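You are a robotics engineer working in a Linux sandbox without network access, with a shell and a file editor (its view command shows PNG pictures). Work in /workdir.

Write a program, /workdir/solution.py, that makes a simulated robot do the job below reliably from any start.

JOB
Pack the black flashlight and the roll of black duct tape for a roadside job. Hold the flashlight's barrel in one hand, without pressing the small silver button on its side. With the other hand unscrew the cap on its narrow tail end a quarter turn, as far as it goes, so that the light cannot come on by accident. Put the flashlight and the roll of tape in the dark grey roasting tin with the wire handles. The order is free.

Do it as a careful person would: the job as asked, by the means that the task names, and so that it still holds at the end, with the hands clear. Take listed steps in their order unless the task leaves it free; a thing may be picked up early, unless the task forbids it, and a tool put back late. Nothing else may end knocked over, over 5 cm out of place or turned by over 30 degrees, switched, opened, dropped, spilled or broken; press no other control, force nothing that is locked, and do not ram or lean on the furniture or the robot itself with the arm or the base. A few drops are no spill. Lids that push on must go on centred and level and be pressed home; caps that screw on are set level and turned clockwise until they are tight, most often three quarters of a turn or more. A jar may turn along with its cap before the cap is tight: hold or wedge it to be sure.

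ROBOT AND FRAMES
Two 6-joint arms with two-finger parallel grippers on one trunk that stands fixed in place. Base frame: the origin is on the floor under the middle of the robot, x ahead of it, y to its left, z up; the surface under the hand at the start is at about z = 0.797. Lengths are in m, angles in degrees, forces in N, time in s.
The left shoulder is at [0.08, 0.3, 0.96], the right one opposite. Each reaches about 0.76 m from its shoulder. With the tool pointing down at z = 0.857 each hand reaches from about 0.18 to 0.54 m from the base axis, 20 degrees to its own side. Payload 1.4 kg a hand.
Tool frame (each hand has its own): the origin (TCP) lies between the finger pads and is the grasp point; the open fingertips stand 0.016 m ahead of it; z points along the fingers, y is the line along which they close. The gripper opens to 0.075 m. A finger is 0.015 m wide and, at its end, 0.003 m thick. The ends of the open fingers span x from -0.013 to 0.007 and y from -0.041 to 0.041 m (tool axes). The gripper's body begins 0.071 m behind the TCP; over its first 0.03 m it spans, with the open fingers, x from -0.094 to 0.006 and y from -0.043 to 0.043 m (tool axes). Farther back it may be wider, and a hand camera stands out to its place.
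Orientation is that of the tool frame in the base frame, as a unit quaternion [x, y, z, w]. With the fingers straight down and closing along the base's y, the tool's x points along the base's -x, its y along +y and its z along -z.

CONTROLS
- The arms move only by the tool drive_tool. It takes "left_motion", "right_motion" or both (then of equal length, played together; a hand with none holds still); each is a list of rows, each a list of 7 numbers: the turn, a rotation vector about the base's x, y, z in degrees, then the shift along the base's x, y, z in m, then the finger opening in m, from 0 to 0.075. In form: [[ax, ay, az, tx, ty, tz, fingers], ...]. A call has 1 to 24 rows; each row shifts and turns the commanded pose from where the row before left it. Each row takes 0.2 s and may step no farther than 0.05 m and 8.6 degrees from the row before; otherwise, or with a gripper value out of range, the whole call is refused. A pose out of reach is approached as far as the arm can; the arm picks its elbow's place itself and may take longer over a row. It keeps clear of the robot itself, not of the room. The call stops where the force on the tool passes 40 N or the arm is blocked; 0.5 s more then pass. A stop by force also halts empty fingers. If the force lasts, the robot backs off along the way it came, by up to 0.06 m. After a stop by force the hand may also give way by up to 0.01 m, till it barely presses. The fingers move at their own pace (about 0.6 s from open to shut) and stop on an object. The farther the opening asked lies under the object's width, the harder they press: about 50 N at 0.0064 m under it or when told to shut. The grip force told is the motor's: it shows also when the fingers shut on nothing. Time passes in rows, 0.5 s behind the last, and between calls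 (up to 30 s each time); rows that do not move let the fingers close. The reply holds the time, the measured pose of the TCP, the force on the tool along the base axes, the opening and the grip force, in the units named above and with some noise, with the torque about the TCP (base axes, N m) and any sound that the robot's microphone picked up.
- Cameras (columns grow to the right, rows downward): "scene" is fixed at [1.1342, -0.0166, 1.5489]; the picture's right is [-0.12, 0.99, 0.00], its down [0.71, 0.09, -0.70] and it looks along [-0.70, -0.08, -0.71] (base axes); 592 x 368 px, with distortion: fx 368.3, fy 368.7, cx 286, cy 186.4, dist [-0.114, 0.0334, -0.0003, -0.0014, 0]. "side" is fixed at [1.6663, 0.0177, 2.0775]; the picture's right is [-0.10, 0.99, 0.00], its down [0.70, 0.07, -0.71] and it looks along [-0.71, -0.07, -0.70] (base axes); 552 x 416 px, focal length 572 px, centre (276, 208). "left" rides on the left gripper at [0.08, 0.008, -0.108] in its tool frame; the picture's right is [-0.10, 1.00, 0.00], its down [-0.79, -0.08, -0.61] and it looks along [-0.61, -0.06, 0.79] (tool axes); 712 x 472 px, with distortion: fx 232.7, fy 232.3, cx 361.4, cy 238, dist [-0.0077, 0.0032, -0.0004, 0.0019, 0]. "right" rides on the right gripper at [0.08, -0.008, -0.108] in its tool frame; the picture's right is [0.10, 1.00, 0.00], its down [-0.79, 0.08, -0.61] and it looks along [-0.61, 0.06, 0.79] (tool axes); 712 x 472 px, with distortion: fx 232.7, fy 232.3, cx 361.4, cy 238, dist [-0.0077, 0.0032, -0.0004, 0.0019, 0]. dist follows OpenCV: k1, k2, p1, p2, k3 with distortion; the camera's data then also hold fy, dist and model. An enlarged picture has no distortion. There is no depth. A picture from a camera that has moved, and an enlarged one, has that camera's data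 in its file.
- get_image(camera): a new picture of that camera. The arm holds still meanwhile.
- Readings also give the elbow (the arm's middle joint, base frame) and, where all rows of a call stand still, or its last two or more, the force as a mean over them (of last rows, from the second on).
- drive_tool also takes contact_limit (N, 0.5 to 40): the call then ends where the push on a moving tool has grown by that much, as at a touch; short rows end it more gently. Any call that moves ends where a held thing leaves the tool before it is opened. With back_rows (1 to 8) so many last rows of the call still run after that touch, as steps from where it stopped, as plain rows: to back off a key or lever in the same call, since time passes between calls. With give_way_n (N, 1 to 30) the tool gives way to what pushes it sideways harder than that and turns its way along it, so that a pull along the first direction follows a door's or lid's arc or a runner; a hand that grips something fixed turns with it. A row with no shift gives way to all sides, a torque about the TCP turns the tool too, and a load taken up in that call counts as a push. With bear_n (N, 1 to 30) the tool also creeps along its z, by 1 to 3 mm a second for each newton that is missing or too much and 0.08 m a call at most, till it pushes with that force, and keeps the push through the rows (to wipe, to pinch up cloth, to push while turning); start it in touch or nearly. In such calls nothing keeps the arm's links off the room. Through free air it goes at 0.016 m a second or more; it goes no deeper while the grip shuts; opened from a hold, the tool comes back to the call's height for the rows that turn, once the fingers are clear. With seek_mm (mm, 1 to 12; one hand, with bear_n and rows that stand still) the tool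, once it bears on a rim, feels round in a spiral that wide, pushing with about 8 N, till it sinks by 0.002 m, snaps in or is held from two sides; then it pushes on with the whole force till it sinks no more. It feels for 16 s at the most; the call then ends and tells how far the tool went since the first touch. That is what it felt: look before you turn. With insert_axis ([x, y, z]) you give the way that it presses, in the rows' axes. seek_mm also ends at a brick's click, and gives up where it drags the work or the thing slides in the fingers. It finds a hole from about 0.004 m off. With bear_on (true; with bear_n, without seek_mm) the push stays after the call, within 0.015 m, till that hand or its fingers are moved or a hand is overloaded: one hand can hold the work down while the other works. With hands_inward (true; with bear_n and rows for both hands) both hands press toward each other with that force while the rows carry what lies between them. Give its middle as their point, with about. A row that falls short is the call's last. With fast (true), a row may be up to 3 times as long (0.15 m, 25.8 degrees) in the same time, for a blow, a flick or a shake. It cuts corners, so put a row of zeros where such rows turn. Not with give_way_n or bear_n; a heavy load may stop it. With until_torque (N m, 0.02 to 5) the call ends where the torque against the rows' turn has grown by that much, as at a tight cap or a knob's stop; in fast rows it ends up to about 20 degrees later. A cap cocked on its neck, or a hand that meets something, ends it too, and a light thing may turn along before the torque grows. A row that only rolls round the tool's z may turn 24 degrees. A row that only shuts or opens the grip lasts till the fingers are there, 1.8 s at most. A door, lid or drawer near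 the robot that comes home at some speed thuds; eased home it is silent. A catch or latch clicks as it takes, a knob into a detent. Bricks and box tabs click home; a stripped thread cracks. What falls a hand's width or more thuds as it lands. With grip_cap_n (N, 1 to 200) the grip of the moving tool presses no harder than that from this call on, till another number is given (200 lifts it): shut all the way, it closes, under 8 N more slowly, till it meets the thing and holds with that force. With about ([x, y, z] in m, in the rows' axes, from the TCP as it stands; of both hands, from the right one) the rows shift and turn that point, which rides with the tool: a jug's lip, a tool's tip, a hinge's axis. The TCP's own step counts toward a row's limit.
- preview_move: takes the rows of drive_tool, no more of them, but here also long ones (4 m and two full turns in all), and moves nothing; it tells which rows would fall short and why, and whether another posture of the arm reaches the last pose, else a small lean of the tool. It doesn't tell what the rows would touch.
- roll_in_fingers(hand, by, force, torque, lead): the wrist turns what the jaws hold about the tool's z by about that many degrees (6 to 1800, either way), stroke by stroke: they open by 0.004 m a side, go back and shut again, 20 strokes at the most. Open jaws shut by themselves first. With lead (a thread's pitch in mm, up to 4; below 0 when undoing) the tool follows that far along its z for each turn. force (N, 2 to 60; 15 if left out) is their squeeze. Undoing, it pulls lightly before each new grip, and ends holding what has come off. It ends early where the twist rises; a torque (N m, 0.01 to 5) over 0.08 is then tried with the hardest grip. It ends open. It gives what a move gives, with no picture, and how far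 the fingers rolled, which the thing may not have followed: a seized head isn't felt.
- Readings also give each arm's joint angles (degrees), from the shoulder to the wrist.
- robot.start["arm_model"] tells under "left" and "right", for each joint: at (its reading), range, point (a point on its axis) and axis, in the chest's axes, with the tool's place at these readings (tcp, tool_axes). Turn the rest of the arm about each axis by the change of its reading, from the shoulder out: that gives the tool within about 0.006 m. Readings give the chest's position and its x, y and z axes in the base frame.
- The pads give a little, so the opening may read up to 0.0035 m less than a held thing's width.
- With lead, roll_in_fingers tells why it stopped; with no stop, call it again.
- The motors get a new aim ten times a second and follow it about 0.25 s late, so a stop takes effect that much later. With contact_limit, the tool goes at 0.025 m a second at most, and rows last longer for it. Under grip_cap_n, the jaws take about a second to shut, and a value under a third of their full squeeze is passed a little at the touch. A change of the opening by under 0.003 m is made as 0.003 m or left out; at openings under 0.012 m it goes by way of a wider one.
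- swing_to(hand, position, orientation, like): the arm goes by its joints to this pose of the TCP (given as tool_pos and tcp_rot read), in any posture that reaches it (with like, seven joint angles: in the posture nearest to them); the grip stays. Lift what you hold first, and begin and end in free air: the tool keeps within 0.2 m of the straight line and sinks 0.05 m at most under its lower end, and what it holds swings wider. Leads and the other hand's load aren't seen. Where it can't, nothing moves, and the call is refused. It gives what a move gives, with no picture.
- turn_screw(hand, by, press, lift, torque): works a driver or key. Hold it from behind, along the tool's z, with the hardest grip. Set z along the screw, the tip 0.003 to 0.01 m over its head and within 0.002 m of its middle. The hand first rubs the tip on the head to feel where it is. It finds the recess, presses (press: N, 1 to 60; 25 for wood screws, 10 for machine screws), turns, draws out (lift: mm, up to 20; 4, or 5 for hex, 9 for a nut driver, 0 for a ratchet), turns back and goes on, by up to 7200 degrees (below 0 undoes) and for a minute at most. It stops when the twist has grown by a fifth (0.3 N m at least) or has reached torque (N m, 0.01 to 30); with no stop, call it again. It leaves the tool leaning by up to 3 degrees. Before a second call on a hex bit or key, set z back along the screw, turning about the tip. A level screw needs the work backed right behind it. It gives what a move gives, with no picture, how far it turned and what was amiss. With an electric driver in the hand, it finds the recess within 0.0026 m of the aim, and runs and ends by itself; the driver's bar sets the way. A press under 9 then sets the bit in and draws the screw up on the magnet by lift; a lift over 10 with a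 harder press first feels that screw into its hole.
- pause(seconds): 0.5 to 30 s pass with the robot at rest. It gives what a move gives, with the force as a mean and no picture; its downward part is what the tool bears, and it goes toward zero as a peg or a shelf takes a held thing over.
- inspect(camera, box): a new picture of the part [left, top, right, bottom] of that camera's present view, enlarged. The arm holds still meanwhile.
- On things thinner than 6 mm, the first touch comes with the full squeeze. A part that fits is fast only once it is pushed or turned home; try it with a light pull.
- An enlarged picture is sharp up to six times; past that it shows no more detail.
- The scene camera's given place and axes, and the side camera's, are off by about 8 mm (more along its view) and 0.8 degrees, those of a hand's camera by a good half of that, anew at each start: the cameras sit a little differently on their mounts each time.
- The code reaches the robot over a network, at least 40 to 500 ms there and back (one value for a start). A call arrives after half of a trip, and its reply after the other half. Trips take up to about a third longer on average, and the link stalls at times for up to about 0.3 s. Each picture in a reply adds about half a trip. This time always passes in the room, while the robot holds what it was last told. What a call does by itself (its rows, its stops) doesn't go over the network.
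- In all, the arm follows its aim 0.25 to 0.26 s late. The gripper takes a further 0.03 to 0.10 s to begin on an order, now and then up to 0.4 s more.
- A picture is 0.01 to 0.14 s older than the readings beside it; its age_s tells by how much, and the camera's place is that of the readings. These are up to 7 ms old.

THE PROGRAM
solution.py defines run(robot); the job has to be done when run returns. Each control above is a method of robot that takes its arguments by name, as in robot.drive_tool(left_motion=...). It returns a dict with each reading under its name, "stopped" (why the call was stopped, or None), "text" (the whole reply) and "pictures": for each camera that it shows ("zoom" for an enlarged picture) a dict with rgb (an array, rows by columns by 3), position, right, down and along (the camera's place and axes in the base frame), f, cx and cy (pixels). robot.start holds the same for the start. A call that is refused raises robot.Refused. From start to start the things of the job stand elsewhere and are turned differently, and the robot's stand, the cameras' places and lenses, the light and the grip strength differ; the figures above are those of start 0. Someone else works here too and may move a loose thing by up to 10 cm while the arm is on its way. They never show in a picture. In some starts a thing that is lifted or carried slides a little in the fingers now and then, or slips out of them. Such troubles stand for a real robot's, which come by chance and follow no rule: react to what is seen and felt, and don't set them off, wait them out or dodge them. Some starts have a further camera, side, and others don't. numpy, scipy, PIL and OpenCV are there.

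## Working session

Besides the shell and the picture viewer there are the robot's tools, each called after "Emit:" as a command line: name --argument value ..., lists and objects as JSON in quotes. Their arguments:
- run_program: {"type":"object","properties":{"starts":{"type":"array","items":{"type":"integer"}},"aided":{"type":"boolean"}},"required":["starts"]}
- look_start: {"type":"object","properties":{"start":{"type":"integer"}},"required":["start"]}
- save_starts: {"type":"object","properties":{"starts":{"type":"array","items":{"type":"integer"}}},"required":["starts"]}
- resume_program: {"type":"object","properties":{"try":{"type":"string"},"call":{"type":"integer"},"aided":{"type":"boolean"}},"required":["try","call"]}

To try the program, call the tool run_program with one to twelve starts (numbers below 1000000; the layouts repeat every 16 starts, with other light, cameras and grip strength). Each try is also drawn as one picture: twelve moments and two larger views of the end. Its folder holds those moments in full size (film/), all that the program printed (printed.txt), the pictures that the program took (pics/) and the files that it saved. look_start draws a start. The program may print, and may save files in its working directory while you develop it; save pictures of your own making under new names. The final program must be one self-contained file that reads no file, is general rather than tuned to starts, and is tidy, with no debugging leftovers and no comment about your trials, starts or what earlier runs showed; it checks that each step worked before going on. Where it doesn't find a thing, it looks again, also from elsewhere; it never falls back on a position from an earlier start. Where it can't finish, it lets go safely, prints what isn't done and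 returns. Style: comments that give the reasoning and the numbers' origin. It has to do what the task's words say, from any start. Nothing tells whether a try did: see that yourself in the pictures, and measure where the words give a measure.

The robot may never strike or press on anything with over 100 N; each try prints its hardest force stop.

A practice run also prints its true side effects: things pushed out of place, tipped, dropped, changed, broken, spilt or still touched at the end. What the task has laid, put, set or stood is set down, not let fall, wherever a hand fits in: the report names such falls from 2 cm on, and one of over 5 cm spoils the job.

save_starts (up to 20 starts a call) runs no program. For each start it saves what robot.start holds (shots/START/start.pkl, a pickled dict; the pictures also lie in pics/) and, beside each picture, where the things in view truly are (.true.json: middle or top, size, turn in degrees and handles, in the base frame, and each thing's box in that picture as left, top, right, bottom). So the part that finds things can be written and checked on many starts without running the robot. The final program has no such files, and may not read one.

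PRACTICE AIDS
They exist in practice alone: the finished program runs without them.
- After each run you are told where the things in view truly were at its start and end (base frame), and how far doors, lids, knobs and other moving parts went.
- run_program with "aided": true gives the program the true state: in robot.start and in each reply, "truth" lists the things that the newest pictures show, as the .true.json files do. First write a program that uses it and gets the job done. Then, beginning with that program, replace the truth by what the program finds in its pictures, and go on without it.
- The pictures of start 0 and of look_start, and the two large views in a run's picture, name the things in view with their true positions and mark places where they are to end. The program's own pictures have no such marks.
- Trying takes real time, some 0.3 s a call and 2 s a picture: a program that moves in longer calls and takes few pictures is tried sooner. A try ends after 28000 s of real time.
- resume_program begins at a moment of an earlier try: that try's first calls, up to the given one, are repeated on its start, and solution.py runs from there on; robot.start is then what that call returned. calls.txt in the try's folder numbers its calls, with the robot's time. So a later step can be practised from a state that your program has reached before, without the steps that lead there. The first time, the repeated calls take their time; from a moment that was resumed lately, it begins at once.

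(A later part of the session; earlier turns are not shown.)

```bash
cd /workdir && ls . src dev runs && cat src/10_geometry.py && cat src/20_things.py
```

```text
.:
__pycache__
dev
pics
runs
shots
solution.py
src
start0
view

dev:
build.sh
c1.py
cam.py
data.py
e1.py
e2.py
e3.py
exp_head.py
fing.py
fing2.py
kin.py
lib.py
m.py
meas.py
meas2.py
meas3.py
mk.sh
montage.py
pk.py
proxy.py
st.py
st2.py
t1.py
t2.py
t3.py
t4.py
t5.py
t6.py
t7.py
top.py

runs:
002_start0
003_start12
004_start12
005_start10
006_start10
007_start10
008_start16
008_start17
008_start19
008_start20
008_start25
008_start28
008_start29
008_start30

src:
10_geometry.py
20_things.py
30_vision.py
40_arm.py
import itertools

import cv2
import numpy as np
from scipy.spatial import cKDTree
from scipy.spatial.transform import Rotation

X, Y, Z = np.eye(3)


# ---------------------------------------------------------------- geometry

def norm(v):
    return np.linalg.norm(v, axis=-1)


def unit(v):
    return np.asarray(v, float) / norm(v)[..., None]


def dot(a, b):
    return (a * b).sum(axis=-1)


def turn(axis, degrees):
    return cv2.Rodrigues(unit(axis) * np.radians(degrees))[0]


def rotvec(R):
    """The turn R as a rotation vector in degrees."""
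    return np.degrees(Rotation.from_matrix(R).as_rotvec())


def heading(v):
    return np.degrees(np.arctan2(v[..., 1], v[..., 0]))


def level(degrees):
    """The level unit vector with this heading."""
    angle = np.radians(degrees)
    return np.stack([np.cos(angle), np.sin(angle), 0.0 * angle], axis=-1)


class Pose:
    """A frame, or an array of frames: origin p and axes (the columns of R) in the parent."""

    def __init__(self, p=(0.0, 0.0, 0.0), R=np.eye(3)):
        self.p, self.R = np.asarray(p, float), np.asarray(R, float)

    def __matmul__(self, other):
        return Pose(self.p + (self.R @ other.p[..., None])[..., 0], self.R @ other.R)

    def __call__(self, points):
        """Points of this frame in the parent's."""
        return points @ np.swapaxes(self.R, -1, -2) + (
            self.p if np.ndim(points) == 1 else self.p[..., None, :])

    def __getitem__(self, index):
        return Pose(self.p[index], self.R[index])

    def inv(self):
        back = np.swapaxes(self.R, -1, -2)
        return Pose(-(back @ self.p[..., None])[..., 0], back)

    def shifted(self, by):
        return Pose(self.p + by, self.R)

    def turned(self, axis, degrees):
        """Turned in place about an axis of the parent frame."""
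        return Pose(self.p, turn(axis, degrees) @ self.R)

    def nudged(self, d):
        """Shifted by d[:3] and turned by d[3:] (radians), both in its own axes."""
        return self @ Pose(d[:3], cv2.Rodrigues(np.asarray(d[3:], float))[0])


def stack(poses):
    poses = list(poses)
    return Pose(np.reshape([pose.p for pose in poses], (-1, 3)),
                np.reshape([pose.R for pose in poses], (-1, 3, 3)))


def tool_axes(azimuth, tilt=0.0):
    """Fingers down and then raised by `tilt` toward `azimuth`. They close level, and the
    hand's camera trails behind them."""
    return turn(Z, azimuth) @ turn(Y, -tilt) @ np.diag([-1.0, 1.0, -1.0])


# -------------------------------------------------------------- kinematics

class Kinematics:
    """Closed-form model of one arm; its lengths are taken from robot.start["arm_model"].

    The joints are: turret, shoulder, elbow, wrist pitch, wrist yaw, roll. The first four
    keep the wrist centre (where the last two axes cross) in one upright plane."""

    def __init__(self, model, chest):
        point, at = np.array(model["point"]) + chest, model["at"]
        axes = np.array(model["tool_axes"]).T
        along = unit(axes[:, 2])
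        fore = point[4] - point[3]
        wrist = point[6] + along * ((point[5] - point[6]) @ along)
        self.base = np.append(point[0][:2], 0.0)
        self.shoulder = np.array([norm((point[1] - point[0])[:2]), point[1][2]])
        self.upper, self.fore = norm(point[3] - point[1]), norm(fore)
        self.straight = at[1] + at[3] - np.degrees(np.arctan2(norm(fore[:2]), fore[2]))
        self.link = norm(wrist - point[4])
        self.tcp = axes.T @ (np.array(model["tcp"]) + chest - wrist)
        self.limits = np.array(model["range"])[[0, 1, 3, 4, 5, 6]]
        self.mirror = -np.sign(model["axis"][0][2])

    def joints(self, pose):
        """Joint angles for tool poses, and the length the arm has to spare (m)."""
        wrist = pose.p - pose.R @ self.tcp - self.base
        turret = heading(wrist)
        ahead, left = level(turret), level(turret + 90.0)
        x, y, z = (pose.R[..., i] for i in range(3))
        pitch = np.arctan2(dot(z, ahead), z[..., 2]) % (2 * np.pi)
        yaw = np.degrees(np.arcsin(np.clip(dot(z, left), -1.0, 1.0)))
        unrolled = ahead * np.cos(pitch)[..., None] - Z * np.sin(pitch)[..., None]
        roll = np.degrees(np.arctan2(-dot(y, unrolled), dot(x, unrolled)))
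        out = dot(wrist, ahead) - self.shoulder[0] - self.link * np.sin(pitch)
        up = wrist[..., 2] - self.shoulder[1] - self.link * np.cos(pitch)
        span = np.hypot(out, up)
        bend = np.arccos(np.clip((span ** 2 - self.upper ** 2 - self.fore ** 2)
                                 / (2 * self.upper * self.fore), -1.0, 1.0))
        shoulder = np.degrees(np.arctan2(out, up) - np.arctan2(
            self.fore * np.sin(bend), self.upper + self.fore * np.cos(bend)))
        elbow = np.degrees(bend) + self.straight
        q = [-self.mirror * turret, shoulder, elbow, np.degrees(pitch) - shoulder - elbow,
             90.0 + self.mirror * yaw, -self.mirror * roll]
        return np.stack(q, axis=-1), self.upper + self.fore - span

    def chain(self, q):
        """The tool's pose at these joint angles, and the places of the joints."""
        turret = -self.mirror * q[0]
        ahead = level(turret)
        angles = np.radians([q[1], q[1] + q[2] - self.straight, q[1] + q[2] + q[3]])
        places = [self.base + ahead * self.shoulder[0] + Z * self.shoulder[1]]
        for angle, length in zip(angles, (self.upper, self.fore, self.link)):
            places.append(places[-1] + length * (ahead * np.sin(angle) + Z * np.cos(angle)))
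        R = (turn(Z, turret) @ turn(Y, np.degrees(angles[2]))
             @ turn(X, -self.mirror * (q[4] - 90.0)) @ turn(Z, -self.mirror * q[5]))
        return Pose(places[-1] + R @ self.tcp, R), np.array(places)

    def slack(self, pose):
        """How far poses are inside the arm's limits, in degrees (below 0: out of reach).
        A millimetre of spare length counts as half a degree."""
        q, spare = self.joints(pose)
        room = np.minimum(q - self.limits[:, 0], self.limits[:, 1] - q).min(axis=-1)
        return np.minimum(room, spare * 500.0)


# ------------------------------------------------------------------ shapes
# Sizes of the things and of the hand were measured in enlarged pictures.

TABLE = 0.797                 # the surface under the hands, as told
OPEN = 0.075                  # the gripper's full opening, as told

# Kinds of edge: what a picture does across them, going outward. The two numbers weigh the
# change in brightness and in blueness so that a clear edge comes to about 1.
DARK, LIGHT, BLUE, TAN = np.array([(2.5, 0.0), (-2.5, 0.0), (0.0, -12.0), (0.0, 8.0)])


def ring(radius, z, half=(0.0, 0.0), count=48):
    """A level circle or, with `half`, a rectangle with rounded corners; anticlockwise."""
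    around = level((np.arange(count) + 0.5) * 360.0 / count)[:, :2]
    return np.column_stack([radius * around + np.sign(around) * half, np.full(count, z)])


def box(xs, ys, zs):
    return np.array(list(itertools.product(xs, ys, zs)))


def dotted(line, step, closed=True):
    """Evenly spaced points along a line of points, and its direction at each."""
    line = np.vstack([line, line[:1]]) if closed else np.asarray(line, float)
    way = np.r_[0.0, np.cumsum(norm(np.diff(line, axis=0)))]
    marks = np.linspace(0.0, way[-1], max(2, int(way[-1] / step)) + 1)
    dots = np.column_stack([np.interp(marks, way, column) for column in line.T])
    return (dots[1:] + dots[:-1]) / 2, unit(np.diff(dots, axis=0))


def flatten(points, eye, along):
    """The points as a pinhole at `eye` sees them when it looks along `along`."""
    right = unit(np.cross(along, [0.36, 0.48, 0.8]))      # any direction square to the view
    rays = points - eye
    flat = np.column_stack([rays @ right, rays @ np.cross(right, along)])
    return (flat / np.maximum(rays @ along, 1e-3)[:, None]).astype(np.float32)


def silhouette(cloud, eye, along):
    """Those points of a convex body that make its outline, anticlockwise."""
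    return cloud[cv2.convexHull(flatten(cloud, eye, along), returnPoints=False)[:, 0]]


def beside(points, cloud, eye, along):
    """Which points lie outside a convex body's outline."""
    hull = cv2.convexHull(flatten(cloud, eye, along))[:, 0]
    sides, offsets = np.roll(hull, -1, axis=0) - hull, flatten(points, eye, along)[:, None] - hull
    return (sides[:, 0] * offsets[..., 1] < sides[:, 1] * offsets[..., 0]).any(axis=1)


def edges(*pieces):
    """Joins pieces of (points, directions, kind of edge) into three arrays."""
    return (np.vstack([piece[0] for piece in pieces]), np.vstack([piece[1] for piece in pieces]),
            np.vstack([np.broadcast_to(piece[2], (len(piece[0]), 2)) for piece in pieces]))


def beyond(points, half):
    """Level distance from a rectangle about the origin (below 0: inside)."""
    over = np.abs(points[..., :2]) - half
    return norm(np.maximum(over, 0.0)) + np.minimum(over.max(axis=-1), 0.0)


class Thing:
    """A rigid thing of known shape.

    rest       its frame when it lies on the table at the origin
    parts      convex point clouds that make up its body
    yaws       the headings to try when searching for it
    gap        half the width of its narrowest even patch
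    outline()  its edges from `eye` (own frame), anticlockwise, about `step` apart
    distance() from points (own frame) to it, as if it were solid down to the table
    and, if it is to be carried:
    foot       points round its edge
    grips      poses of the tool in its frame, and `spins`, the turns that leave it the same
    opening    of the fingers on the way to a grip; widths: what they may read when they hold it
    """

    def lying(self, xy, yaw=0.0):
        return Pose([xy[0], xy[1], TABLE], turn(Z, yaw)) @ self.rest

    def laid(self, pose):
        """The resting pose nearest to `pose`."""
        return self.lying(pose.p, heading(pose.R[:, 0]))


class Flashlight(Thing):
    """Its x runs from tail to head. The cap is the last 0.02 m of the tail, the barrel runs
    from there to x = 0.005, and the button stands at x = 0.018."""

    name, yaws, gap, spins = "flashlight", range(0, 360, 10), 0.006, [0]
    TAIL, HEAD = -0.088, 0.068
    rest = Pose([0.0, 0.0, 0.0167], turn(Y, -2.4))          # the wider head props it up
    parts = [np.vstack([ring(radius, x, count=36)[:, [2, 0, 1]] for x, radius in profile])
             for profile in ([(TAIL, 0.0115), (TAIL + 0.001, 0.0124), (0.02, 0.0119)],
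                             [(0.005, 0.012), (0.012, 0.0139), (0.05, 0.0141)],
                             [(0.034, 0.0163), (0.044, 0.018), (HEAD, 0.0183)])]
    foot = dotted([(TAIL, -0.0125, 0), (HEAD, -0.0185, 0), (HEAD, 0.0185, 0), (TAIL, 0.0125, 0)],
                  0.012)[0]
    foot = np.vstack([foot, box([TAIL], (-0.0125, 0.0125), [0]), box([HEAD], (-0.0185, 0.0185), [0])])
    # From above, with the tips 3 mm off the table. A pad is a triangle that spreads 0.025 m
    # to the tool's -x, so both ways round it stays 0.015 m short of the button.
    grips = stack([Pose([-0.026, 0.0, 0.0035], tool_axes(0, tilt)) for tilt in (0, 7, 14, 21, 28)]
                  + [Pose([-0.014, 0.0, 0.0035], tool_axes(180, tilt)) for tilt in (0, 7, 14, 21, 28)])
    opening, widths = 0.052, (0.019, 0.0275)

    def __init__(self, covers=()):
        """covers: convex bodies, in its own frame, that hide parts of it."""
        self.covers = list(covers)

    def outline(self, eye, step):
        along = unit(-0.03 * X - eye)
        pieces = []
        for part in self.parts:
            points, ways = dotted(silhouette(part, eye, along), step)
            free = np.all([beside(points, other, eye, along)
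                           for other in self.parts + self.covers if other is not part], axis=0)
            pieces.append((points[free], ways[free], DARK))
        return edges(*pieces)

    def distance(self, points):
        radius = np.interp(points[..., 0], [0.0, 0.035], [0.0125, 0.0185])
        half = np.stack(np.broadcast_arrays((self.HEAD - self.TAIL) / 2, radius), axis=-1)
        return np.maximum(beyond(points - X * (self.HEAD + self.TAIL) / 2, half),
                          points[..., 2] - radius)


class Tape(Thing):
    """Its origin is the middle of its top face, which is bluish, with a tan core."""

    name, yaws, gap, spins = "tape", [0], 0.004, range(0, 360, 15)
    OUTER, CORE, HOLE, HEIGHT = 0.058, 0.0405, 0.038, 0.049
    rest = Pose([0.0, 0.0, HEIGHT + 0.001])
    parts = [np.vstack([ring(OUTER, 0.0), ring(OUTER, -HEIGHT)])]
    foot = ring(OUTER, -HEIGHT, count=24)
    # The roll is wider than the gripper opens, so it is taken by its wall, with the tips
    # 0.028 m down. At 22 degrees of tilt the pads' triangles stand upright.
    grips = stack(Pose([-0.006, side * 0.047, -0.013], tool_axes(0, tilt))
                  for side in (-1, 1) for tilt in (12, 22, 30, 37))
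    opening, widths = 0.046, (0.014, 0.032)

    def outline(self, eye, step):
        points, ways = dotted(silhouette(self.parts[0], eye, unit(-0.02 * Z - eye)), 1.5 * step)
        side = points[:, 2] < -0.002
        pieces = [(points[side], ways[side], DARK)]
        if eye[2] > 0.01:
            top, ways = dotted(ring(self.OUTER, 0.0), 1.5 * step)
            near = dot(eye - top, top) > 0
            pieces += [(top, ways, np.where(near[:, None], LIGHT, BLUE)),
                       (*dotted(ring(self.CORE, 0.0), 1.5 * step), TAN)]
        return edges(*pieces)

    def distance(self, points):
        return np.maximum(norm(points[..., :2]) - self.OUTER, points[..., 2])


class Tin(Thing):
    """Its origin is the middle of its rim, and its x runs from handle to handle. RIM, FLOOR
    and HANDLES are half lengths and half widths."""

    name, yaws, gap = "tin", range(0, 180, 5), 0.007
    HEIGHT, CORNER, LIP, DRAFT = 0.05, 0.036, 0.0085, 0.0115
    RIM, FLOOR, HANDLES = np.array([(0.1475, 0.1), (0.1275, 0.08), (0.17, 0.052)])
    rest = Pose([0.0, 0.0, HEIGHT])
    parts = [np.vstack([ring(CORNER, 0.0, RIM - CORNER), ring(CORNER, -0.004, RIM - CORNER),
                        ring(0.025, 0.002 - HEIGHT, FLOOR - 0.023)])]

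    def outline(self, eye, step):
        if step > 0.005:        # in a coarse search it is just a dark patch
            return edges((*dotted(silhouette(self.parts[0], eye, -Z), 2.5 * step), DARK))
        # The foot fades into its shadow, so only the rim is used. It is darker than the table
        # and, on the near side, faintly lighter than the outer wall and the floor behind it.
        rim, ways = dotted(ring(self.CORNER, 0.0, self.RIM - self.CORNER), 2 * step)
        outward = np.cross(ways, Z)
        lean = dot(eye - rim, outward) / max(eye[2], 0.01)
        far, near = lean < 0.45, lean > 0.65
        return edges((rim[far], ways[far], DARK), (rim[near], ways[near], 2 * LIGHT),
                     ((rim - self.LIP * outward)[near], ways[near], 2 * DARK))

    def outside(self, points):
        """Level distance from the rim's outer edge (below 0: within it)."""
        return beyond(points, self.RIM - self.CORNER) - self.CORNER

    def distance(self, points):
        out, z = self.outside(points), points[..., 2]
        inner = -self.LIP - self.DRAFT * np.clip(-z / self.HEIGHT, 0.0, 1.0)
        wall = np.maximum(inner - out, np.minimum(out, np.maximum(beyond(points, self.HANDLES), -0.004)))
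        return np.maximum(wall, z)

    def floor(self, thing, xy, yaw):
        """The pose, in the tin's frame, of a thing that lies on its floor (2 mm thick)."""
        return Pose([xy[0], xy[1], 0.002 - self.HEIGHT], turn(Z, yaw)) @ thing.rest


class Fingers(Thing):
    """The open fingertips in the tool's frame, as the hand's own camera sees them; y is
    counted outward from a finger's pad."""

    gap = 0.003
    PAD = [(-0.027, 0, -0.011), (-0.020, 0, 0.0), (-0.011, 0, 0.011), (-0.005, 0, 0.0165),
           (0.005, 0, 0.0165)]
    BACK = [(0.006, 0.0025, 0.016), (0.006, 0.0065, -0.008), (0.006, 0.015, -0.029)]

    def outline(self, eye, step):
        pieces = []
        for line in (self.PAD, self.BACK):
            points, ways = dotted(np.array(line) + Y * OPEN / 2, step / 2, closed=False)
            pieces += [(points, -ways, DARK), (points * [1, -1, 1], ways * [1, -1, 1], DARK)]
        return edges(*pieces)


FLASHLIGHT, TAPE, TIN = Flashlight(), Tape(), Tin()

# The hand in the tool's frame. A finger's four long edges run from its tip to the body.
FINGER = np.array([[(0.006, 0, 0.016), (0.006, 0, -0.008), (0.006, 0, -0.06)],
                   [(0.006, 0.003, 0.016), (0.006, 0.0065, -0.008), (0.006, 0.03, -0.06)],
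                   [(-0.006, 0, 0.016), (-0.027, 0, -0.008), (-0.094, 0, -0.055)],
                   [(-0.006, 0.003, 0.016), (-0.027, 0.005, -0.008), (-0.094, 0.025, -0.06)]])
BODY = box((-0.094, 0.008), (-0.05, 0.05), (-0.06, -0.11))
CAMERA = box((0.072, 0.098), (-0.021, 0.021), (-0.104, -0.13))
TIP = FINGER[0, 0]


def hand_parts(opening):
    """Convex clouds of the two fingers and the body."""
    finger = FINGER.reshape(-1, 3) + Y * opening / 2
    return [finger, finger * [1, -1, 1], BODY]


def hand_points(opening):
    """Points on the hand that may meet something."""
    finger = np.vstack([FINGER[:, 0]] + [dotted(edge, 0.009, closed=False)[0] for edge in FINGER])
    finger = finger + Y * opening / 2
    body = dotted(BODY[[0, 2, 6, 4]], 0.025)[0]
    return np.vstack([finger, finger * [1, -1, 1], body, body - 0.05 * Z, CAMERA,
                      np.linspace([0.0, 0.0, -0.12], CAMERA.mean(axis=0), 6)])
```

```bash
cd /workdir && cat src/30_vision.py && cat src/40_arm.py
```

```text
# ------------------------------------------------------------------ vision

class View:
    """A picture with its camera, whose frame has x to the right and y down."""

    def __init__(self, picture, pose=None):
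        self.pose = pose or camera_pose(picture)
        self.focal = np.array([picture["f"], picture.get("fy", picture["f"])])
        self.centre = np.array([picture["cx"], picture["cy"]])
        self.dist = picture.get("dist", np.zeros(5))
        rgb = picture["rgb"].astype(np.float32)
        self.layers = {0: np.dstack([rgb.mean(axis=2), rgb[..., 2] - rgb[..., 0]])}
        self.size = np.array(rgb.shape[1::-1])
        self.shown = np.ones(rgb.shape[:2], np.uint8)

    def project(self, points):
        """Pixels of points in the base frame; what is behind the camera lands far outside."""
        local = (points - self.pose.p) @ self.pose.R
        x, y = np.clip(local[..., :2] / np.maximum(local[..., 2:], 1e-4), -3, 3).T
        k1, k2, p1, p2, k3 = self.dist
        r2 = x * x + y * y
        held = np.minimum(r2, 3.5)          # the polynomial folds back beyond the picture
        gain = 1 + held * (k1 + held * (k2 + held * k3))
        return np.stack([x * gain + 2 * p1 * x * y + p2 * (r2 + 2 * x * x),
                         y * gain + 2 * p2 * x * y + p1 * (r2 + 2 * y * y)]).T * self.focal + self.centre

    def scale(self, points):
        """Pixels per metre at these points."""
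        return self.focal[0] / np.maximum((points - self.pose.p) @ self.pose.R[:, 2], 0.03)

    def hide(self, cloud, margin):
        """Marks what a convex body covers, so that nothing is expected to show there."""
        hull = cv2.convexHull(np.round(self.project(cloud)).astype(np.int32))
        cv2.fillConvexPoly(self.shown, hull, 0)
        cv2.polylines(self.shown, [hull], True, 0, int(2 * margin * self.scale(cloud).min()) + 1)

    def sees(self, pixels):
        inside = ((pixels > 2) & (pixels < self.size - 3)).all(axis=-1)
        at = np.where(inside[..., None], pixels, 0).astype(int)
        return inside & (self.shown[at[..., 1], at[..., 0]] > 0)

    def contrast(self, pixels, across, kinds, blur):
        """How well the change from pixels - across to pixels + across fits each kind of edge:
        as a share of the brightness there (1 is a clear edge), and as it is."""
        blur = round(max(blur, 0.5) * 2) / 2
        if blur not in self.layers:
            self.layers[blur] = cv2.GaussianBlur(self.layers[0], (0, 0), blur)
        inner, outer = (cv2.remap(self.layers[blur], (pixels + way).astype(np.float32), None,
                                  cv2.INTER_LINEAR, borderMode=cv2.BORDER_REPLICATE)
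                        for way in (-across, across))
        change = ((outer[..., 0] - inner[..., 0]) * kinds[:, :1].astype(np.float32)
                  + (outer[..., 1] - inner[..., 1]) * kinds[:, 1:].astype(np.float32))
        return change / ((inner[..., 0] + outer[..., 0]) / 2 + 12), change

    def trace(self, thing, pose, step):
        """A thing's outline: its points (own frame), their pixels, outward normals, kinds."""
        points, ways, kinds = thing.outline(pose.inv()(self.pose.p), step)
        pixels = self.project(pose(points))
        ahead = self.project(pose(points + 1e-4 * ways)) - pixels + 1e-9
        return points, pixels, unit(ahead[:, ::-1] * [-1, 1]), kinds

    def sweep(self, thing, pose, reach):
        """Slides the outline over the picture by up to `reach` (m at the thing's distance).
        Gives the best score and the pose that goes with it."""
        points, pixels, normals, kinds = self.trace(thing, pose, 0.009)
        scale = np.median(self.scale(pose(points)))
        near = (np.abs(pixels - self.size / 2) < self.size / 2 + reach * scale).all(axis=1)
        if near.sum() < 8:
            return 0.0, pose
        line = np.arange(-reach, reach + 1e-6, 0.8 * thing.gap) * scale
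        shifts = np.stack(np.meshgrid(line, line), axis=-1).reshape(-1, 2).astype(np.float32)
        places = pixels[near, None].astype(np.float32) + shifts
        across = (normals[near, None] * thing.gap * scale).astype(np.float32)
        clear = self.contrast(places, across, kinds[near], 0.35 * thing.gap * scale)[0]
        seen = self.sees(places)
        scores = (np.tanh(clear) * seen).sum(axis=0) / (seen.sum(axis=0) + 0.2 * len(points))
        best = scores.argmax()
        return scores[best], pose.shifted(self.pose.R[:, :2] @ shifts[best] / scale)

    def fit(self, thing, pose, prior, spread, least):
        """Draws the outline onto the picture's edges by robust least squares. `spread` tells
        how far (m, degrees; own axes) the pose may lie from `prior`. Gives the pose and its
        quality: the share of the outline in view that sits on a clear edge, marked down
        where less than the share `least` of the whole outline is in view."""
        spread = np.r_[spread[:3], np.radians(spread[3:])]
        for reach in np.maximum(thing.gap * np.array([1.3, 1.0, 0.7, 0.5, 0.3, 0.3]), 0.0015):
            points, pixels, normals, kinds = self.trace(thing, pose, 0.003)
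            seen = self.sees(pixels)
            if seen.sum() < 12:
                return pose, 0.0
            points, pixels, normals, kinds = points[seen], pixels[seen], normals[seen], kinds[seen]
            scale = np.median(self.scale(pose(points)))
            span = max(2.5, reach * scale)
            width = max(1.0, span / 6)
            line = np.linspace(-span, span, 31)
            clear, change = self.contrast(pixels[:, None] + normals[:, None] * line[:, None],
                                          normals[:, None] * 1.5 * width, kinds, 0.7 * width)
            peak = (change[:, 1:-1] >= change[:, :-2]) & (change[:, 1:-1] > change[:, 2:])
            worth = np.tanh(clear[:, 1:-1] / 1.5) * peak * (1 - 0.6 * (line[1:-1] / span) ** 2)
            rows, best = np.arange(len(points)), worth.argmax(axis=1) + 1
            before, at, after = (change[rows, best + i] for i in (-1, 0, 1))
            found = line[best] + (line[1] - line[0]) * np.clip(
                (after - before) / np.maximum(2 * (2 * at - before - after), 1e-6), -0.5, 0.5)
            trust = np.clip(clear[rows, best] * peak[rows, best - 1], 0.0, 1.0)
            slopes = np.column_stack([((self.project(pose.nudged(1e-4 * d)(points)) - pixels)
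                                       * normals).sum(axis=1) / 1e-4 for d in np.eye(6)])
            apart = prior.inv() @ pose
            off = np.r_[apart.p, np.radians(rotvec(apart.R))]
            # Neighbouring points err alike, so each counts as if it were 0.8 mm or 1.5 px off.
            noise, step = max(1.5, 0.0008 * scale), np.zeros(6)
            for leeway in (1.0, 0.5, 0.3, 0.3):
                miss = (found - slopes @ step) / max(0.7, leeway * span)
                weighted = slopes.T * trust / (1 + miss ** 2) ** 2 / noise ** 2
                step = np.linalg.solve(weighted @ slopes + np.diag(spread ** -2.0),
                                       weighted @ found - off / spread ** 2)
            pose = pose.nudged(step)
        on = np.abs(found - slopes @ step) < max(1.0, 0.001 * scale)
        self.debug = (pixels, normals, found, trust, on)
        return pose, min(1.0, seen.mean() / least) * np.mean(on * np.minimum(1.0, 2.0 * trust))

    def search(self, thing, seeds, reach, spread, least, prior=None):
        """Sweeps from each seed and fits the best few results that differ. Gives the best
        pose and its quality. Without a prior, each result is held to its own seed."""
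        swept = sorted(((*self.sweep(thing, seed, reach), seed) for seed in seeds),
                       key=lambda found: -found[0])
        best, taken = (0.0, None, 0.0), []
        for score, pose, seed in swept:
            if len(taken) == 8 or score <= 0.6 * swept[0][0]:
                break
            pixels = self.project(pose(np.array([0.06 * X, -0.06 * X])))
            if all(np.abs(pixels - other).max() > 1.5 * thing.gap * self.scale(pose.p) for other in taken):
                taken.append(pixels)
                pose, quality = self.fit(thing, pose, prior or seed, spread, least)
                best = max(best, (quality + 0.5 * score, pose, quality), key=lambda fit: fit[0])
        return best[1:]

    def find(self, thing, spread, least, near=None):
        """Searches the table within the arms' reach, or round `near`, at all headings."""
        step = np.clip(0.15 * norm(self.pose.p - [0.55, 0.0, TABLE]), 0.05, 0.13)
        places = box(np.arange(0.36, 0.9, step), np.arange(-0.55, 0.56, step), [TABLE])
        if near is not None:
            places = places[norm((places - near)[:, :2]) < 0.11 + 0.7 * step]
        places = places[self.sees(self.project(places)) & (self.scale(places) > 180)]
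        seeds = [thing.lying(place, yaw) for place in places for yaw in thing.yaws]
        return self.search(thing, seeds, 0.55 * step, spread, least)

    def track(self, thing, guess, spread, least):
        """Searches round a guess, as far as `spread` allows: 2.5 times its height's spread
        along the line of sight and sideways, 10 degrees in heading."""
        ray, reach = unit(guess.p - self.pose.p), max(0.012, 2.5 * spread[2])
        seeds = [(guess @ Pose(R=turn(Z, yaw))).shifted(ray * depth)
                 for yaw in ((-10, -5, 0, 5, 10) if len(thing.yaws) > 1 else (0,))
                 for depth in np.linspace(-reach, reach, 5)]
        return self.search(thing, seeds, reach, spread, least, guess)


def camera_pose(picture):
    axes = np.column_stack([picture[name] for name in ("right", "down", "along")])
    return Pose(picture["position"], Rotation.from_matrix(axes).as_matrix())


# -------------------------------------------------------------------- arms

class Trouble(Exception):
    """A step did not work. The hands let go, and the job goes on from a new look."""


class Link:
    """The robot, with its newest readings."""

    def __init__(self, robot):
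        self.robot, self.reading = robot, robot.start

    def drive(self, **arguments):
        self.reading = self.robot.drive_tool(**arguments)
        return self.reading

    def picture(self, camera, box=None):
        if box is None:
            return self.robot.get_image(camera=camera)["pictures"][camera]
        return self.robot.inspect(camera=camera, box=[int(side) for side in box])["pictures"]["zoom"]


def steps(poses):
    """The rows (turn, shift) that lead through these poses."""
    return [np.r_[rotvec(b.R @ a.R.T), b.p - a.p] for a, b in zip(poses, poses[1:])]


class Arm:
    """One arm. The joints are soft, so every move is reckoned from where the tool is read
    to be: what the arm sagged or trailed before is then carried along as a correction."""

    def __init__(self, link, side):
        self.link, self.side = link, side
        start = link.robot.start
        self.kin = Kinematics(start["arm_model"][side], np.array(start["chest position"]))
        outward = np.sign(self.kin.base[1])
        # Swung 45 degrees out and raised, the arm hides none of the work.
        self.aside = Pose([0.33, outward * 0.56, TABLE + 0.19], tool_axes(outward * 45, 15))
        self.mount = None           # the camera in the tool's frame
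        self.opening = OPEN
        self.load, self.held = None, None       # the thing in hand, and its pose in the tool's frame

    @property
    def pose(self):
        read = self.link.reading
        return Pose(read[self.side + "_tool_pos"],
                    Rotation.from_quat(read[self.side + "_tcp_rot"]).as_matrix())

    @property
    def width(self):
        return self.link.reading[self.side + "_gripper_width"]

    def points(self):
        """The hand and its load, in the tool's frame."""
        load = [self.held(part[::3]) for part in self.load.parts] if self.load else []
        return np.vstack([hand_points(self.width)] + load)

    def view(self, picture=None):
        """A view of the hand's camera, placed by the tool's reading, with the hand masked.
        What it finds is right in relation to the fingers, however far off the reading is."""
        view = View(picture or self.link.picture(self.side), self.pose @ self.mount)
        for part in hand_parts(self.width):
            view.hide(self.pose(part), 0.002)
        return view

    def calibrate(self, picture):
        """Finds the camera's true place from the open fingertips in its picture. The given
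        place is off by some 5 mm and half a degree."""
        view = View(picture)
        tool, quality = view.search(Fingers(), [self.pose], 0.016, [0.006] * 3 + [0.6] * 3, 0.8)
        self.mount = (tool if quality > 0.8 else self.pose).inv() @ view.pose
        return quality > 0.8

    def drive(self, rows, **options):
        """Plays rows of (turn, shift). False if the arm's reach ended them early."""
        rows = [[float(value) for value in row] + [float(self.opening)] for row in rows]
        for first in range(0, len(rows), 24):
            reply = self.link.drive(**{self.side + "_motion": rows[first:first + 24]}, **options)
            if self.load and self.width < self.load.widths[0] / 2:
                name, self.load = self.load.name, None
                raise Trouble("the %s slipped out of the fingers" % name)
            if reply["stopped"] and "until_torque" not in options:
                raise Trouble("the %s arm was stopped: %s" % (self.side, reply["stopped"]))
            if reply["stopped"] or "out of reach" in reply["text"]:
                return False
        return True

    def leaned(self, pose):
        """The pose, leaned toward or away from the shoulder as far as the joints need it."""
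        across = np.cross(Z, pose.p - self.kin.base)
        leans = np.arange(-30, 46, 1.5)
        poses = stack(pose.turned(across, -lean) for lean in leans)
        return poses[np.argmax(np.minimum(self.kin.slack(poses), 5.0) - 0.02 * np.abs(leans))]

    def path(self, start, goal, step=0.035):
        """Poses from start to goal, eased at both ends. The tool keeps to the straight line
        and turns as its joints would, which keeps the wrist inside its range; it leans where
        the line would leave the arm's reach."""
        q0, q1 = self.kin.joints(start)[0], self.kin.joints(goal)[0]
        count = max(norm(goal.p - start.p) / step, norm(rotvec(goal.R @ start.R.T)) / 7.0)
        count = max(1, int(np.ceil(count)) + 2 * (count > 1.0))
        least = min(2.0, self.kin.slack(start), self.kin.slack(goal))
        while True:
            pace = np.minimum(np.minimum(np.arange(1, count + 1), np.arange(count, 0, -1)), 2.5)
            poses = [start]
            for t in np.cumsum(pace)[:-1] / pace.sum():
                pose = Pose(start.p + t * (goal.p - start.p), self.kin.chain(q0 + t * (q1 - q0))[0].R)
                poses.append(pose if self.kin.slack(pose) >= least else self.leaned(pose))
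            poses.append(goal)
            rows = np.array(steps(poses))
            # A row may turn by 8.6 degrees and shift by 0.05 m at the most.
            if norm(rows[:, :3]).max() <= 8.4 and norm(rows[:, 3:]).max() <= 0.048:
                return poses
            if count > 72:
                raise Trouble("the %s arm has no smooth way there" % self.side)
            count += 1

    def move(self, goal, step=0.035):
        return self.drive(steps(self.path(self.pose, self.leaned(goal), step)))

    def settle(self, goal, within=0.0015):
        """Takes out what friction and sag have left of the way to goal."""
        goal = self.leaned(goal)
        for _ in range(3):
            miss, twist = goal.p - self.pose.p, rotvec(goal.R @ self.pose.R.T)
            if norm(miss) < within and norm(twist) < 1.5:
                break
            self.drive([np.r_[np.clip(0.8 * twist, -4, 4), np.clip(0.8 * miss, -0.012, 0.012)]])

    def touch_down(self, goal, depth):
        """Sinks over `goal` until the tool no longer follows, `depth` under it at the most.
        The force reading is mostly friction, but the arm gives about 1 mm a newton, so 5 mm
        of lag is a gentle touch. True if there was one."""
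        lags = []
        while self.pose.p[2] > goal.p[2] - depth:
            before = self.pose.p
            sideways = np.clip(0.4 * (goal.p - before), -0.0015, 0.0015)
            self.drive([[0.0, 0.0, 0.0, sideways[0], sideways[1], -0.0035]])
            lags.append(0.0035 - (before[2] - self.pose.p[2]))
            if sum(lags[-3:]) > 0.006:
                return True
        return False

    def fingers(self, opening, force=200.0):
        """Moves the fingers; they squeeze with `force` at the most."""
        self.opening = opening
        self.drive([np.zeros(6)], grip_cap_n=force)
```

```bash
cd /workdir && cat dev/lib.py dev/proxy.py dev/mk.sh dev/data.py dev/pk.py dev/st2.py dev/t6.py
```

```text
import sys,glob,pickle,time,json
sys.path.insert(0,'/workdir/dev')
for _f in sorted(glob.glob('/workdir/src/*.py')): exec(compile(open(_f).read(),_f,'exec'))
from data import *
np.set_printoptions(precision=4,suppress=True,linewidth=200)
NAME={'flashlight':'flashlight','tape':'duct tape roll','tin':'roasting tin'}
def truepose(thing,T):
    t=T[NAME[thing.name]]
    if thing is FLASHLIGHT:
        a=unit(T['lockout tail cap']['axis']) if 'lockout tail cap' in T else level(-45)
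        return Pose(t['centre'],turn(Z,heading(a))@turn(Y,-np.degrees(np.arcsin(a[2]))))
    return lying([*t['centre'][:2],t['foot_top_z'][1]],t['yaw'] if thing is TIN else 0)
def toolpose(r,side): return Pose(r[side+'_tool_pos'],Rotation.from_quat(r[side+'_tcp_rot']).as_matrix())
def draw(pic,view,items,up=1,dbg=False):
    im=cv2.resize(pic['rgb'],None,fx=up,fy=up,interpolation=cv2.INTER_CUBIC).copy()
    m=cv2.resize(view.shown,None,fx=up,fy=up,interpolation=cv2.INTER_NEAREST)==0
    im[m]=(im[m]*0.7+np.array([60,0,60])).astype(np.uint8)
    for thing,pose,col in items:
        _,px,n,k=view.trace(thing,pose,0.003)
        for p in px:
            if np.abs(p).max()<3000: cv2.circle(im,tuple(int(round(v)) for v in ((p+0.5)*up-0.5)*8),8,col,-1,cv2.LINE_AA,3)
    if dbg and hasattr(view,'debug'):
        for p,n,f,t,o in zip(*view.debug):
            cv2.line(im,tuple(int(v) for v in (p+0.5)*up),tuple(int(v) for v in (p+n*6*max(t,.2)+0.5)*up),(0,255,0) if o and t>.25 else (255,0,0),1)
    return im
def wrap(d): return (d+180.)%360-180
def lying(p,yaw): return Pose(p,turn(Z,yaw))
S0=pickle.load(open('/workdir/shots/0/start.pkl','rb'))
KIN={s:Kinematics(S0['arm_model'][s],np.array(S0['chest position'])) for s in('left','right')}


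# ======== development only ========
import pickle as _pk, time as _tm
np.set_printoptions(precision=4,suppress=True,linewidth=200)
class Proxy:
    def __init__(s,robot,verbose=True):
        s._r=robot; s.start=robot.start; s.Refused=robot.Refused; s.log=[]; s.read=robot.start; s.tag=''; s.verbose=verbose; s.n=0
        s.truth={t['name']:t for t in robot.start.get('truth',[])}
        s.start0={k:v for k,v in robot.start.items() if k not in('text',)}
    def __getattr__(s,name):
        def call(**k):
            r=getattr(s._r,name)(**k)
            if name!='preview_move': s.n+=1
            for t in r.get('truth',[]): s.truth[t['name']]=t
            if 'left_tool_pos' in r: s.read=r
            rd={a:b for a,b in s.read.items() if a not in('pictures','truth','text','arm_model')}
            if r.get('pictures'):
                s.log.append(dict(n=s.n,tag=s.tag,cam=k.get('camera'),box=k.get('box'),pic=list(r['pictures'].values())[0],truth=dict(s.truth),read=rd))
            elif s.verbose and 'left_tool_pos' in r:
                extra=[l for l in r['text'].splitlines() if not l.startswith(('time','left_','right_','chest','left joints','right joints'))]
                for h in('left','right'):
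                    m=k.get(h+'_motion')
                    if m is None and k.get('hand')!=h: continue
                    t=np.sum(m,0) if m else np.zeros(7); o={a:b for a,b in k.items() if not a.endswith('_motion')}
                    print(f"#{s.n} {r['time']:.0f}s {h[0].upper()} {len(m or [])}x d{(t[3:6]*1000).round(1)} r{t[:3].round(0)} ->",np.array(r[h+'_tool_pos']),'q',np.array(r[h+'_joint angles'])[[0,1,3,4,5,6]].round(0),'F',np.array(r[h+'_wrist_force']).round(0),'T',r[h+'_ft_torque'],'w',r[h+'_gripper_width'],round(r[h+'_finger_force']),o or '',extra or '')
            return r
        return call
    def save(s): _pk.dump(dict(start=s.start0,log=s.log),open('log.pkl','wb'))
#!/bin/bash
# mk.sh tail.py : the sources, the logging proxy and an experiment
cd /workdir; cat src/*.py dev/proxy.py "$1" > solution.py; python3 -m py_compile solution.py
import pickle, sys, numpy as np, glob
sys.path.insert(0,'/workdir/dev')
from montage import montage
def load(d): return pickle.load(open(d+'/log.pkl','rb'))
def pick(D,tag,cam=None,zoom=None):
    return [e for e in D['log'] if e['tag']==tag and (cam is None or e['cam']==cam) and (zoom is None or (e['box'] is not None)==zoom)]
from lib import *
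C=list(itertools.product(np.arange(-0.09,0.091,0.006),np.arange(-0.06,0.061,0.006),range(0,360,5)))
t0=time.time(); S=stack(TIN.floor(FLASHLIGHT,(x,y),a) for x,y,a in C); C=np.array(C)
foot=S(FLASHLIGHT.foot[-4:]); wall=np.where((TIN.outside(foot)<-0.01).all(-1),TIN.distance(foot).min(-1),-1)
k=wall>0.004; S,C,wall=S[k],C[k],wall[k]
T=stack(TIN.floor(TAPE,(x,y),0) for x in np.arange(-0.068,0.069,0.002) for y in np.arange(-0.02,0.021,0.002)); tw=TIN.distance(T(TAPE.foot)).min(-1); T=T[tw>0.003]; tw=tw[tw>0.003]
gap=FLASHLIGHT.distance(S.inv()(T.p*[1,1,0]-Z*0.04))-TAPE.OUTER
room=np.minimum(np.minimum(gap,tw).max(1),wall); print(time.time()-t0,len(S),len(T))
for a in range(0,181,10):
    m=C[:,2]==a
    if m.any(): i=room[m].argmax(); print(a,C[m][i],round(room[m][i]*1000,1),end=' | ')
print([(t,(room>t/1000).sum()) for t in(6,8,10,12,14)])
from st import *
corn=np.vstack(hand_parts(0.05))
rolls=np.arange(-180,181+120,15)
for n in(4,7):
 for tau in(0,10,15):
   tree=cKDTree(barrel(tau,-0.025)(skin(0.024))); hh=np.array([tree.query(cap(r)(skin(0.03)))[0].min() for r in rolls])
   for y in(0.05,0.2):
    best=[]
    C=[(x,z,h,dip,spin) for x in(.42,.46,.5) for z in(.88,.90,.92) for h in range(0,180,15) for dip in(20,30,40,50,60,70) for spin in range(-75,76,15)]
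    F=stack(Pose([x,y,z],turn(Z,h)@turn(Y,dip)@turn(X,spin))@Pose([0.025,0,0]) for x,z,h,dip,spin in C)
    L=F@barrel(tau,-0.025); sl=np.minimum(KIN['left'].slack(L),1000*(np.minimum(L(corn)[...,2].min(-1),F(FLASHLIGHT.parts[2])[...,2].min(-1)+0.01)-TABLE-0.01))
    Rr=F[:,None]@stack(cap(r) for r in rolls); Rb=F[:,None]@stack(cap(r,0.04) for r in rolls)
    sr=np.minimum(KIN['right'].slack(Rr),KIN['right'].slack(Rb))
    sr=np.minimum(sr,1000*(Rr(corn)[...,2].min(-1)-TABLE-0.01)); sr=np.minimum(sr,hh*1000)
    eye=Rr(np.array([0.08,0,-0.108])); ray=unit(Rr.p-eye); hit=Rr.p+ray*((TABLE-Rr.p[...,2])/np.minimum(ray[...,2],-0.01))[...,None]
    for k in range(24):
        ok=(hit[:,k:k+n+1,0]<0.64).any(1)
        s=np.minimum(sl,sr[:,k:k+n+1].min(1))+0.01*np.minimum(sl,KIN['right'].slack(Rr[:,k]))-100*~ok; i=s.argmax(); best.append((round(s[i]),rolls[k+n],rolls[k],C[i],hit[i,k+n,:2].round(2).tolist(),hit[i,k,:2].round(2).tolist()))
    print(n*15,tau,y,[(int(a),int(wrap(b)),int(wrap(e)),*c) for a,b,e,*c in sorted(best,reverse=True)[:2]])
from lib import *
def survey(view,thing):
    seeds=[thing.lying((x,y),yaw) for x in np.arange(0.39,0.95,0.13) for y in np.arange(-0.52,0.53,0.13) for yaw in thing.yaws if view.sees(view.project(np.array([x,y,TABLE])))]
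    return search(view,thing,seeds,0.07,[.05,.05,.006,.5,.5,20],8)
items=[]
for d in sorted(glob.glob('runs/008_*')):
    e=pick(load(d),'parked')[0]; items.append((d[-2:]+'p',e['pic'],e['truth']))
for f in sorted(glob.glob('shots/*/start.pkl'),key=lambda f:int(f.split('/')[1])):
    s=pickle.load(open(f,'rb')); T={}
    for g in glob.glob(f.replace('start.pkl','pics/*.true.json')): T.update({t['name']:t for t in json.load(open(g))['things']})
    items.append((f.split('/')[1],s['pictures']['scene'],T))
bad=[]
for name,pic,T in items[int(sys.argv[1]):int(sys.argv[2])]:
    v=View(pic); out=[]; line=name
    for thing in(FLASHLIGHT,TAPE,TIN):
        t0=time.time(); F,q=survey(v,thing); P=truepose(thing,T); a=wrap(heading(F.R[:,0])-heading(P.R[:,0]))
        a=0 if thing is TAPE else (wrap(2*a)/2 if thing is TIN else a); err=np.linalg.norm((F.p-P.p)[:2])
        line+=' | %.2f %s %+.0f %.1fs%s'%(q,((F.p-P.p)[:2]*1000).round(),a,time.time()-t0,' BAD' if err>0.04 or abs(a)>6 else ''); out.append((thing,F,(255,255,0)))
    print(line,flush=True)
    if 'BAD' in line: bad.append(draw(pic,v,out))
if bad: montage(bad[:9],3,'view/%s.png'%sys.argv[3])
```

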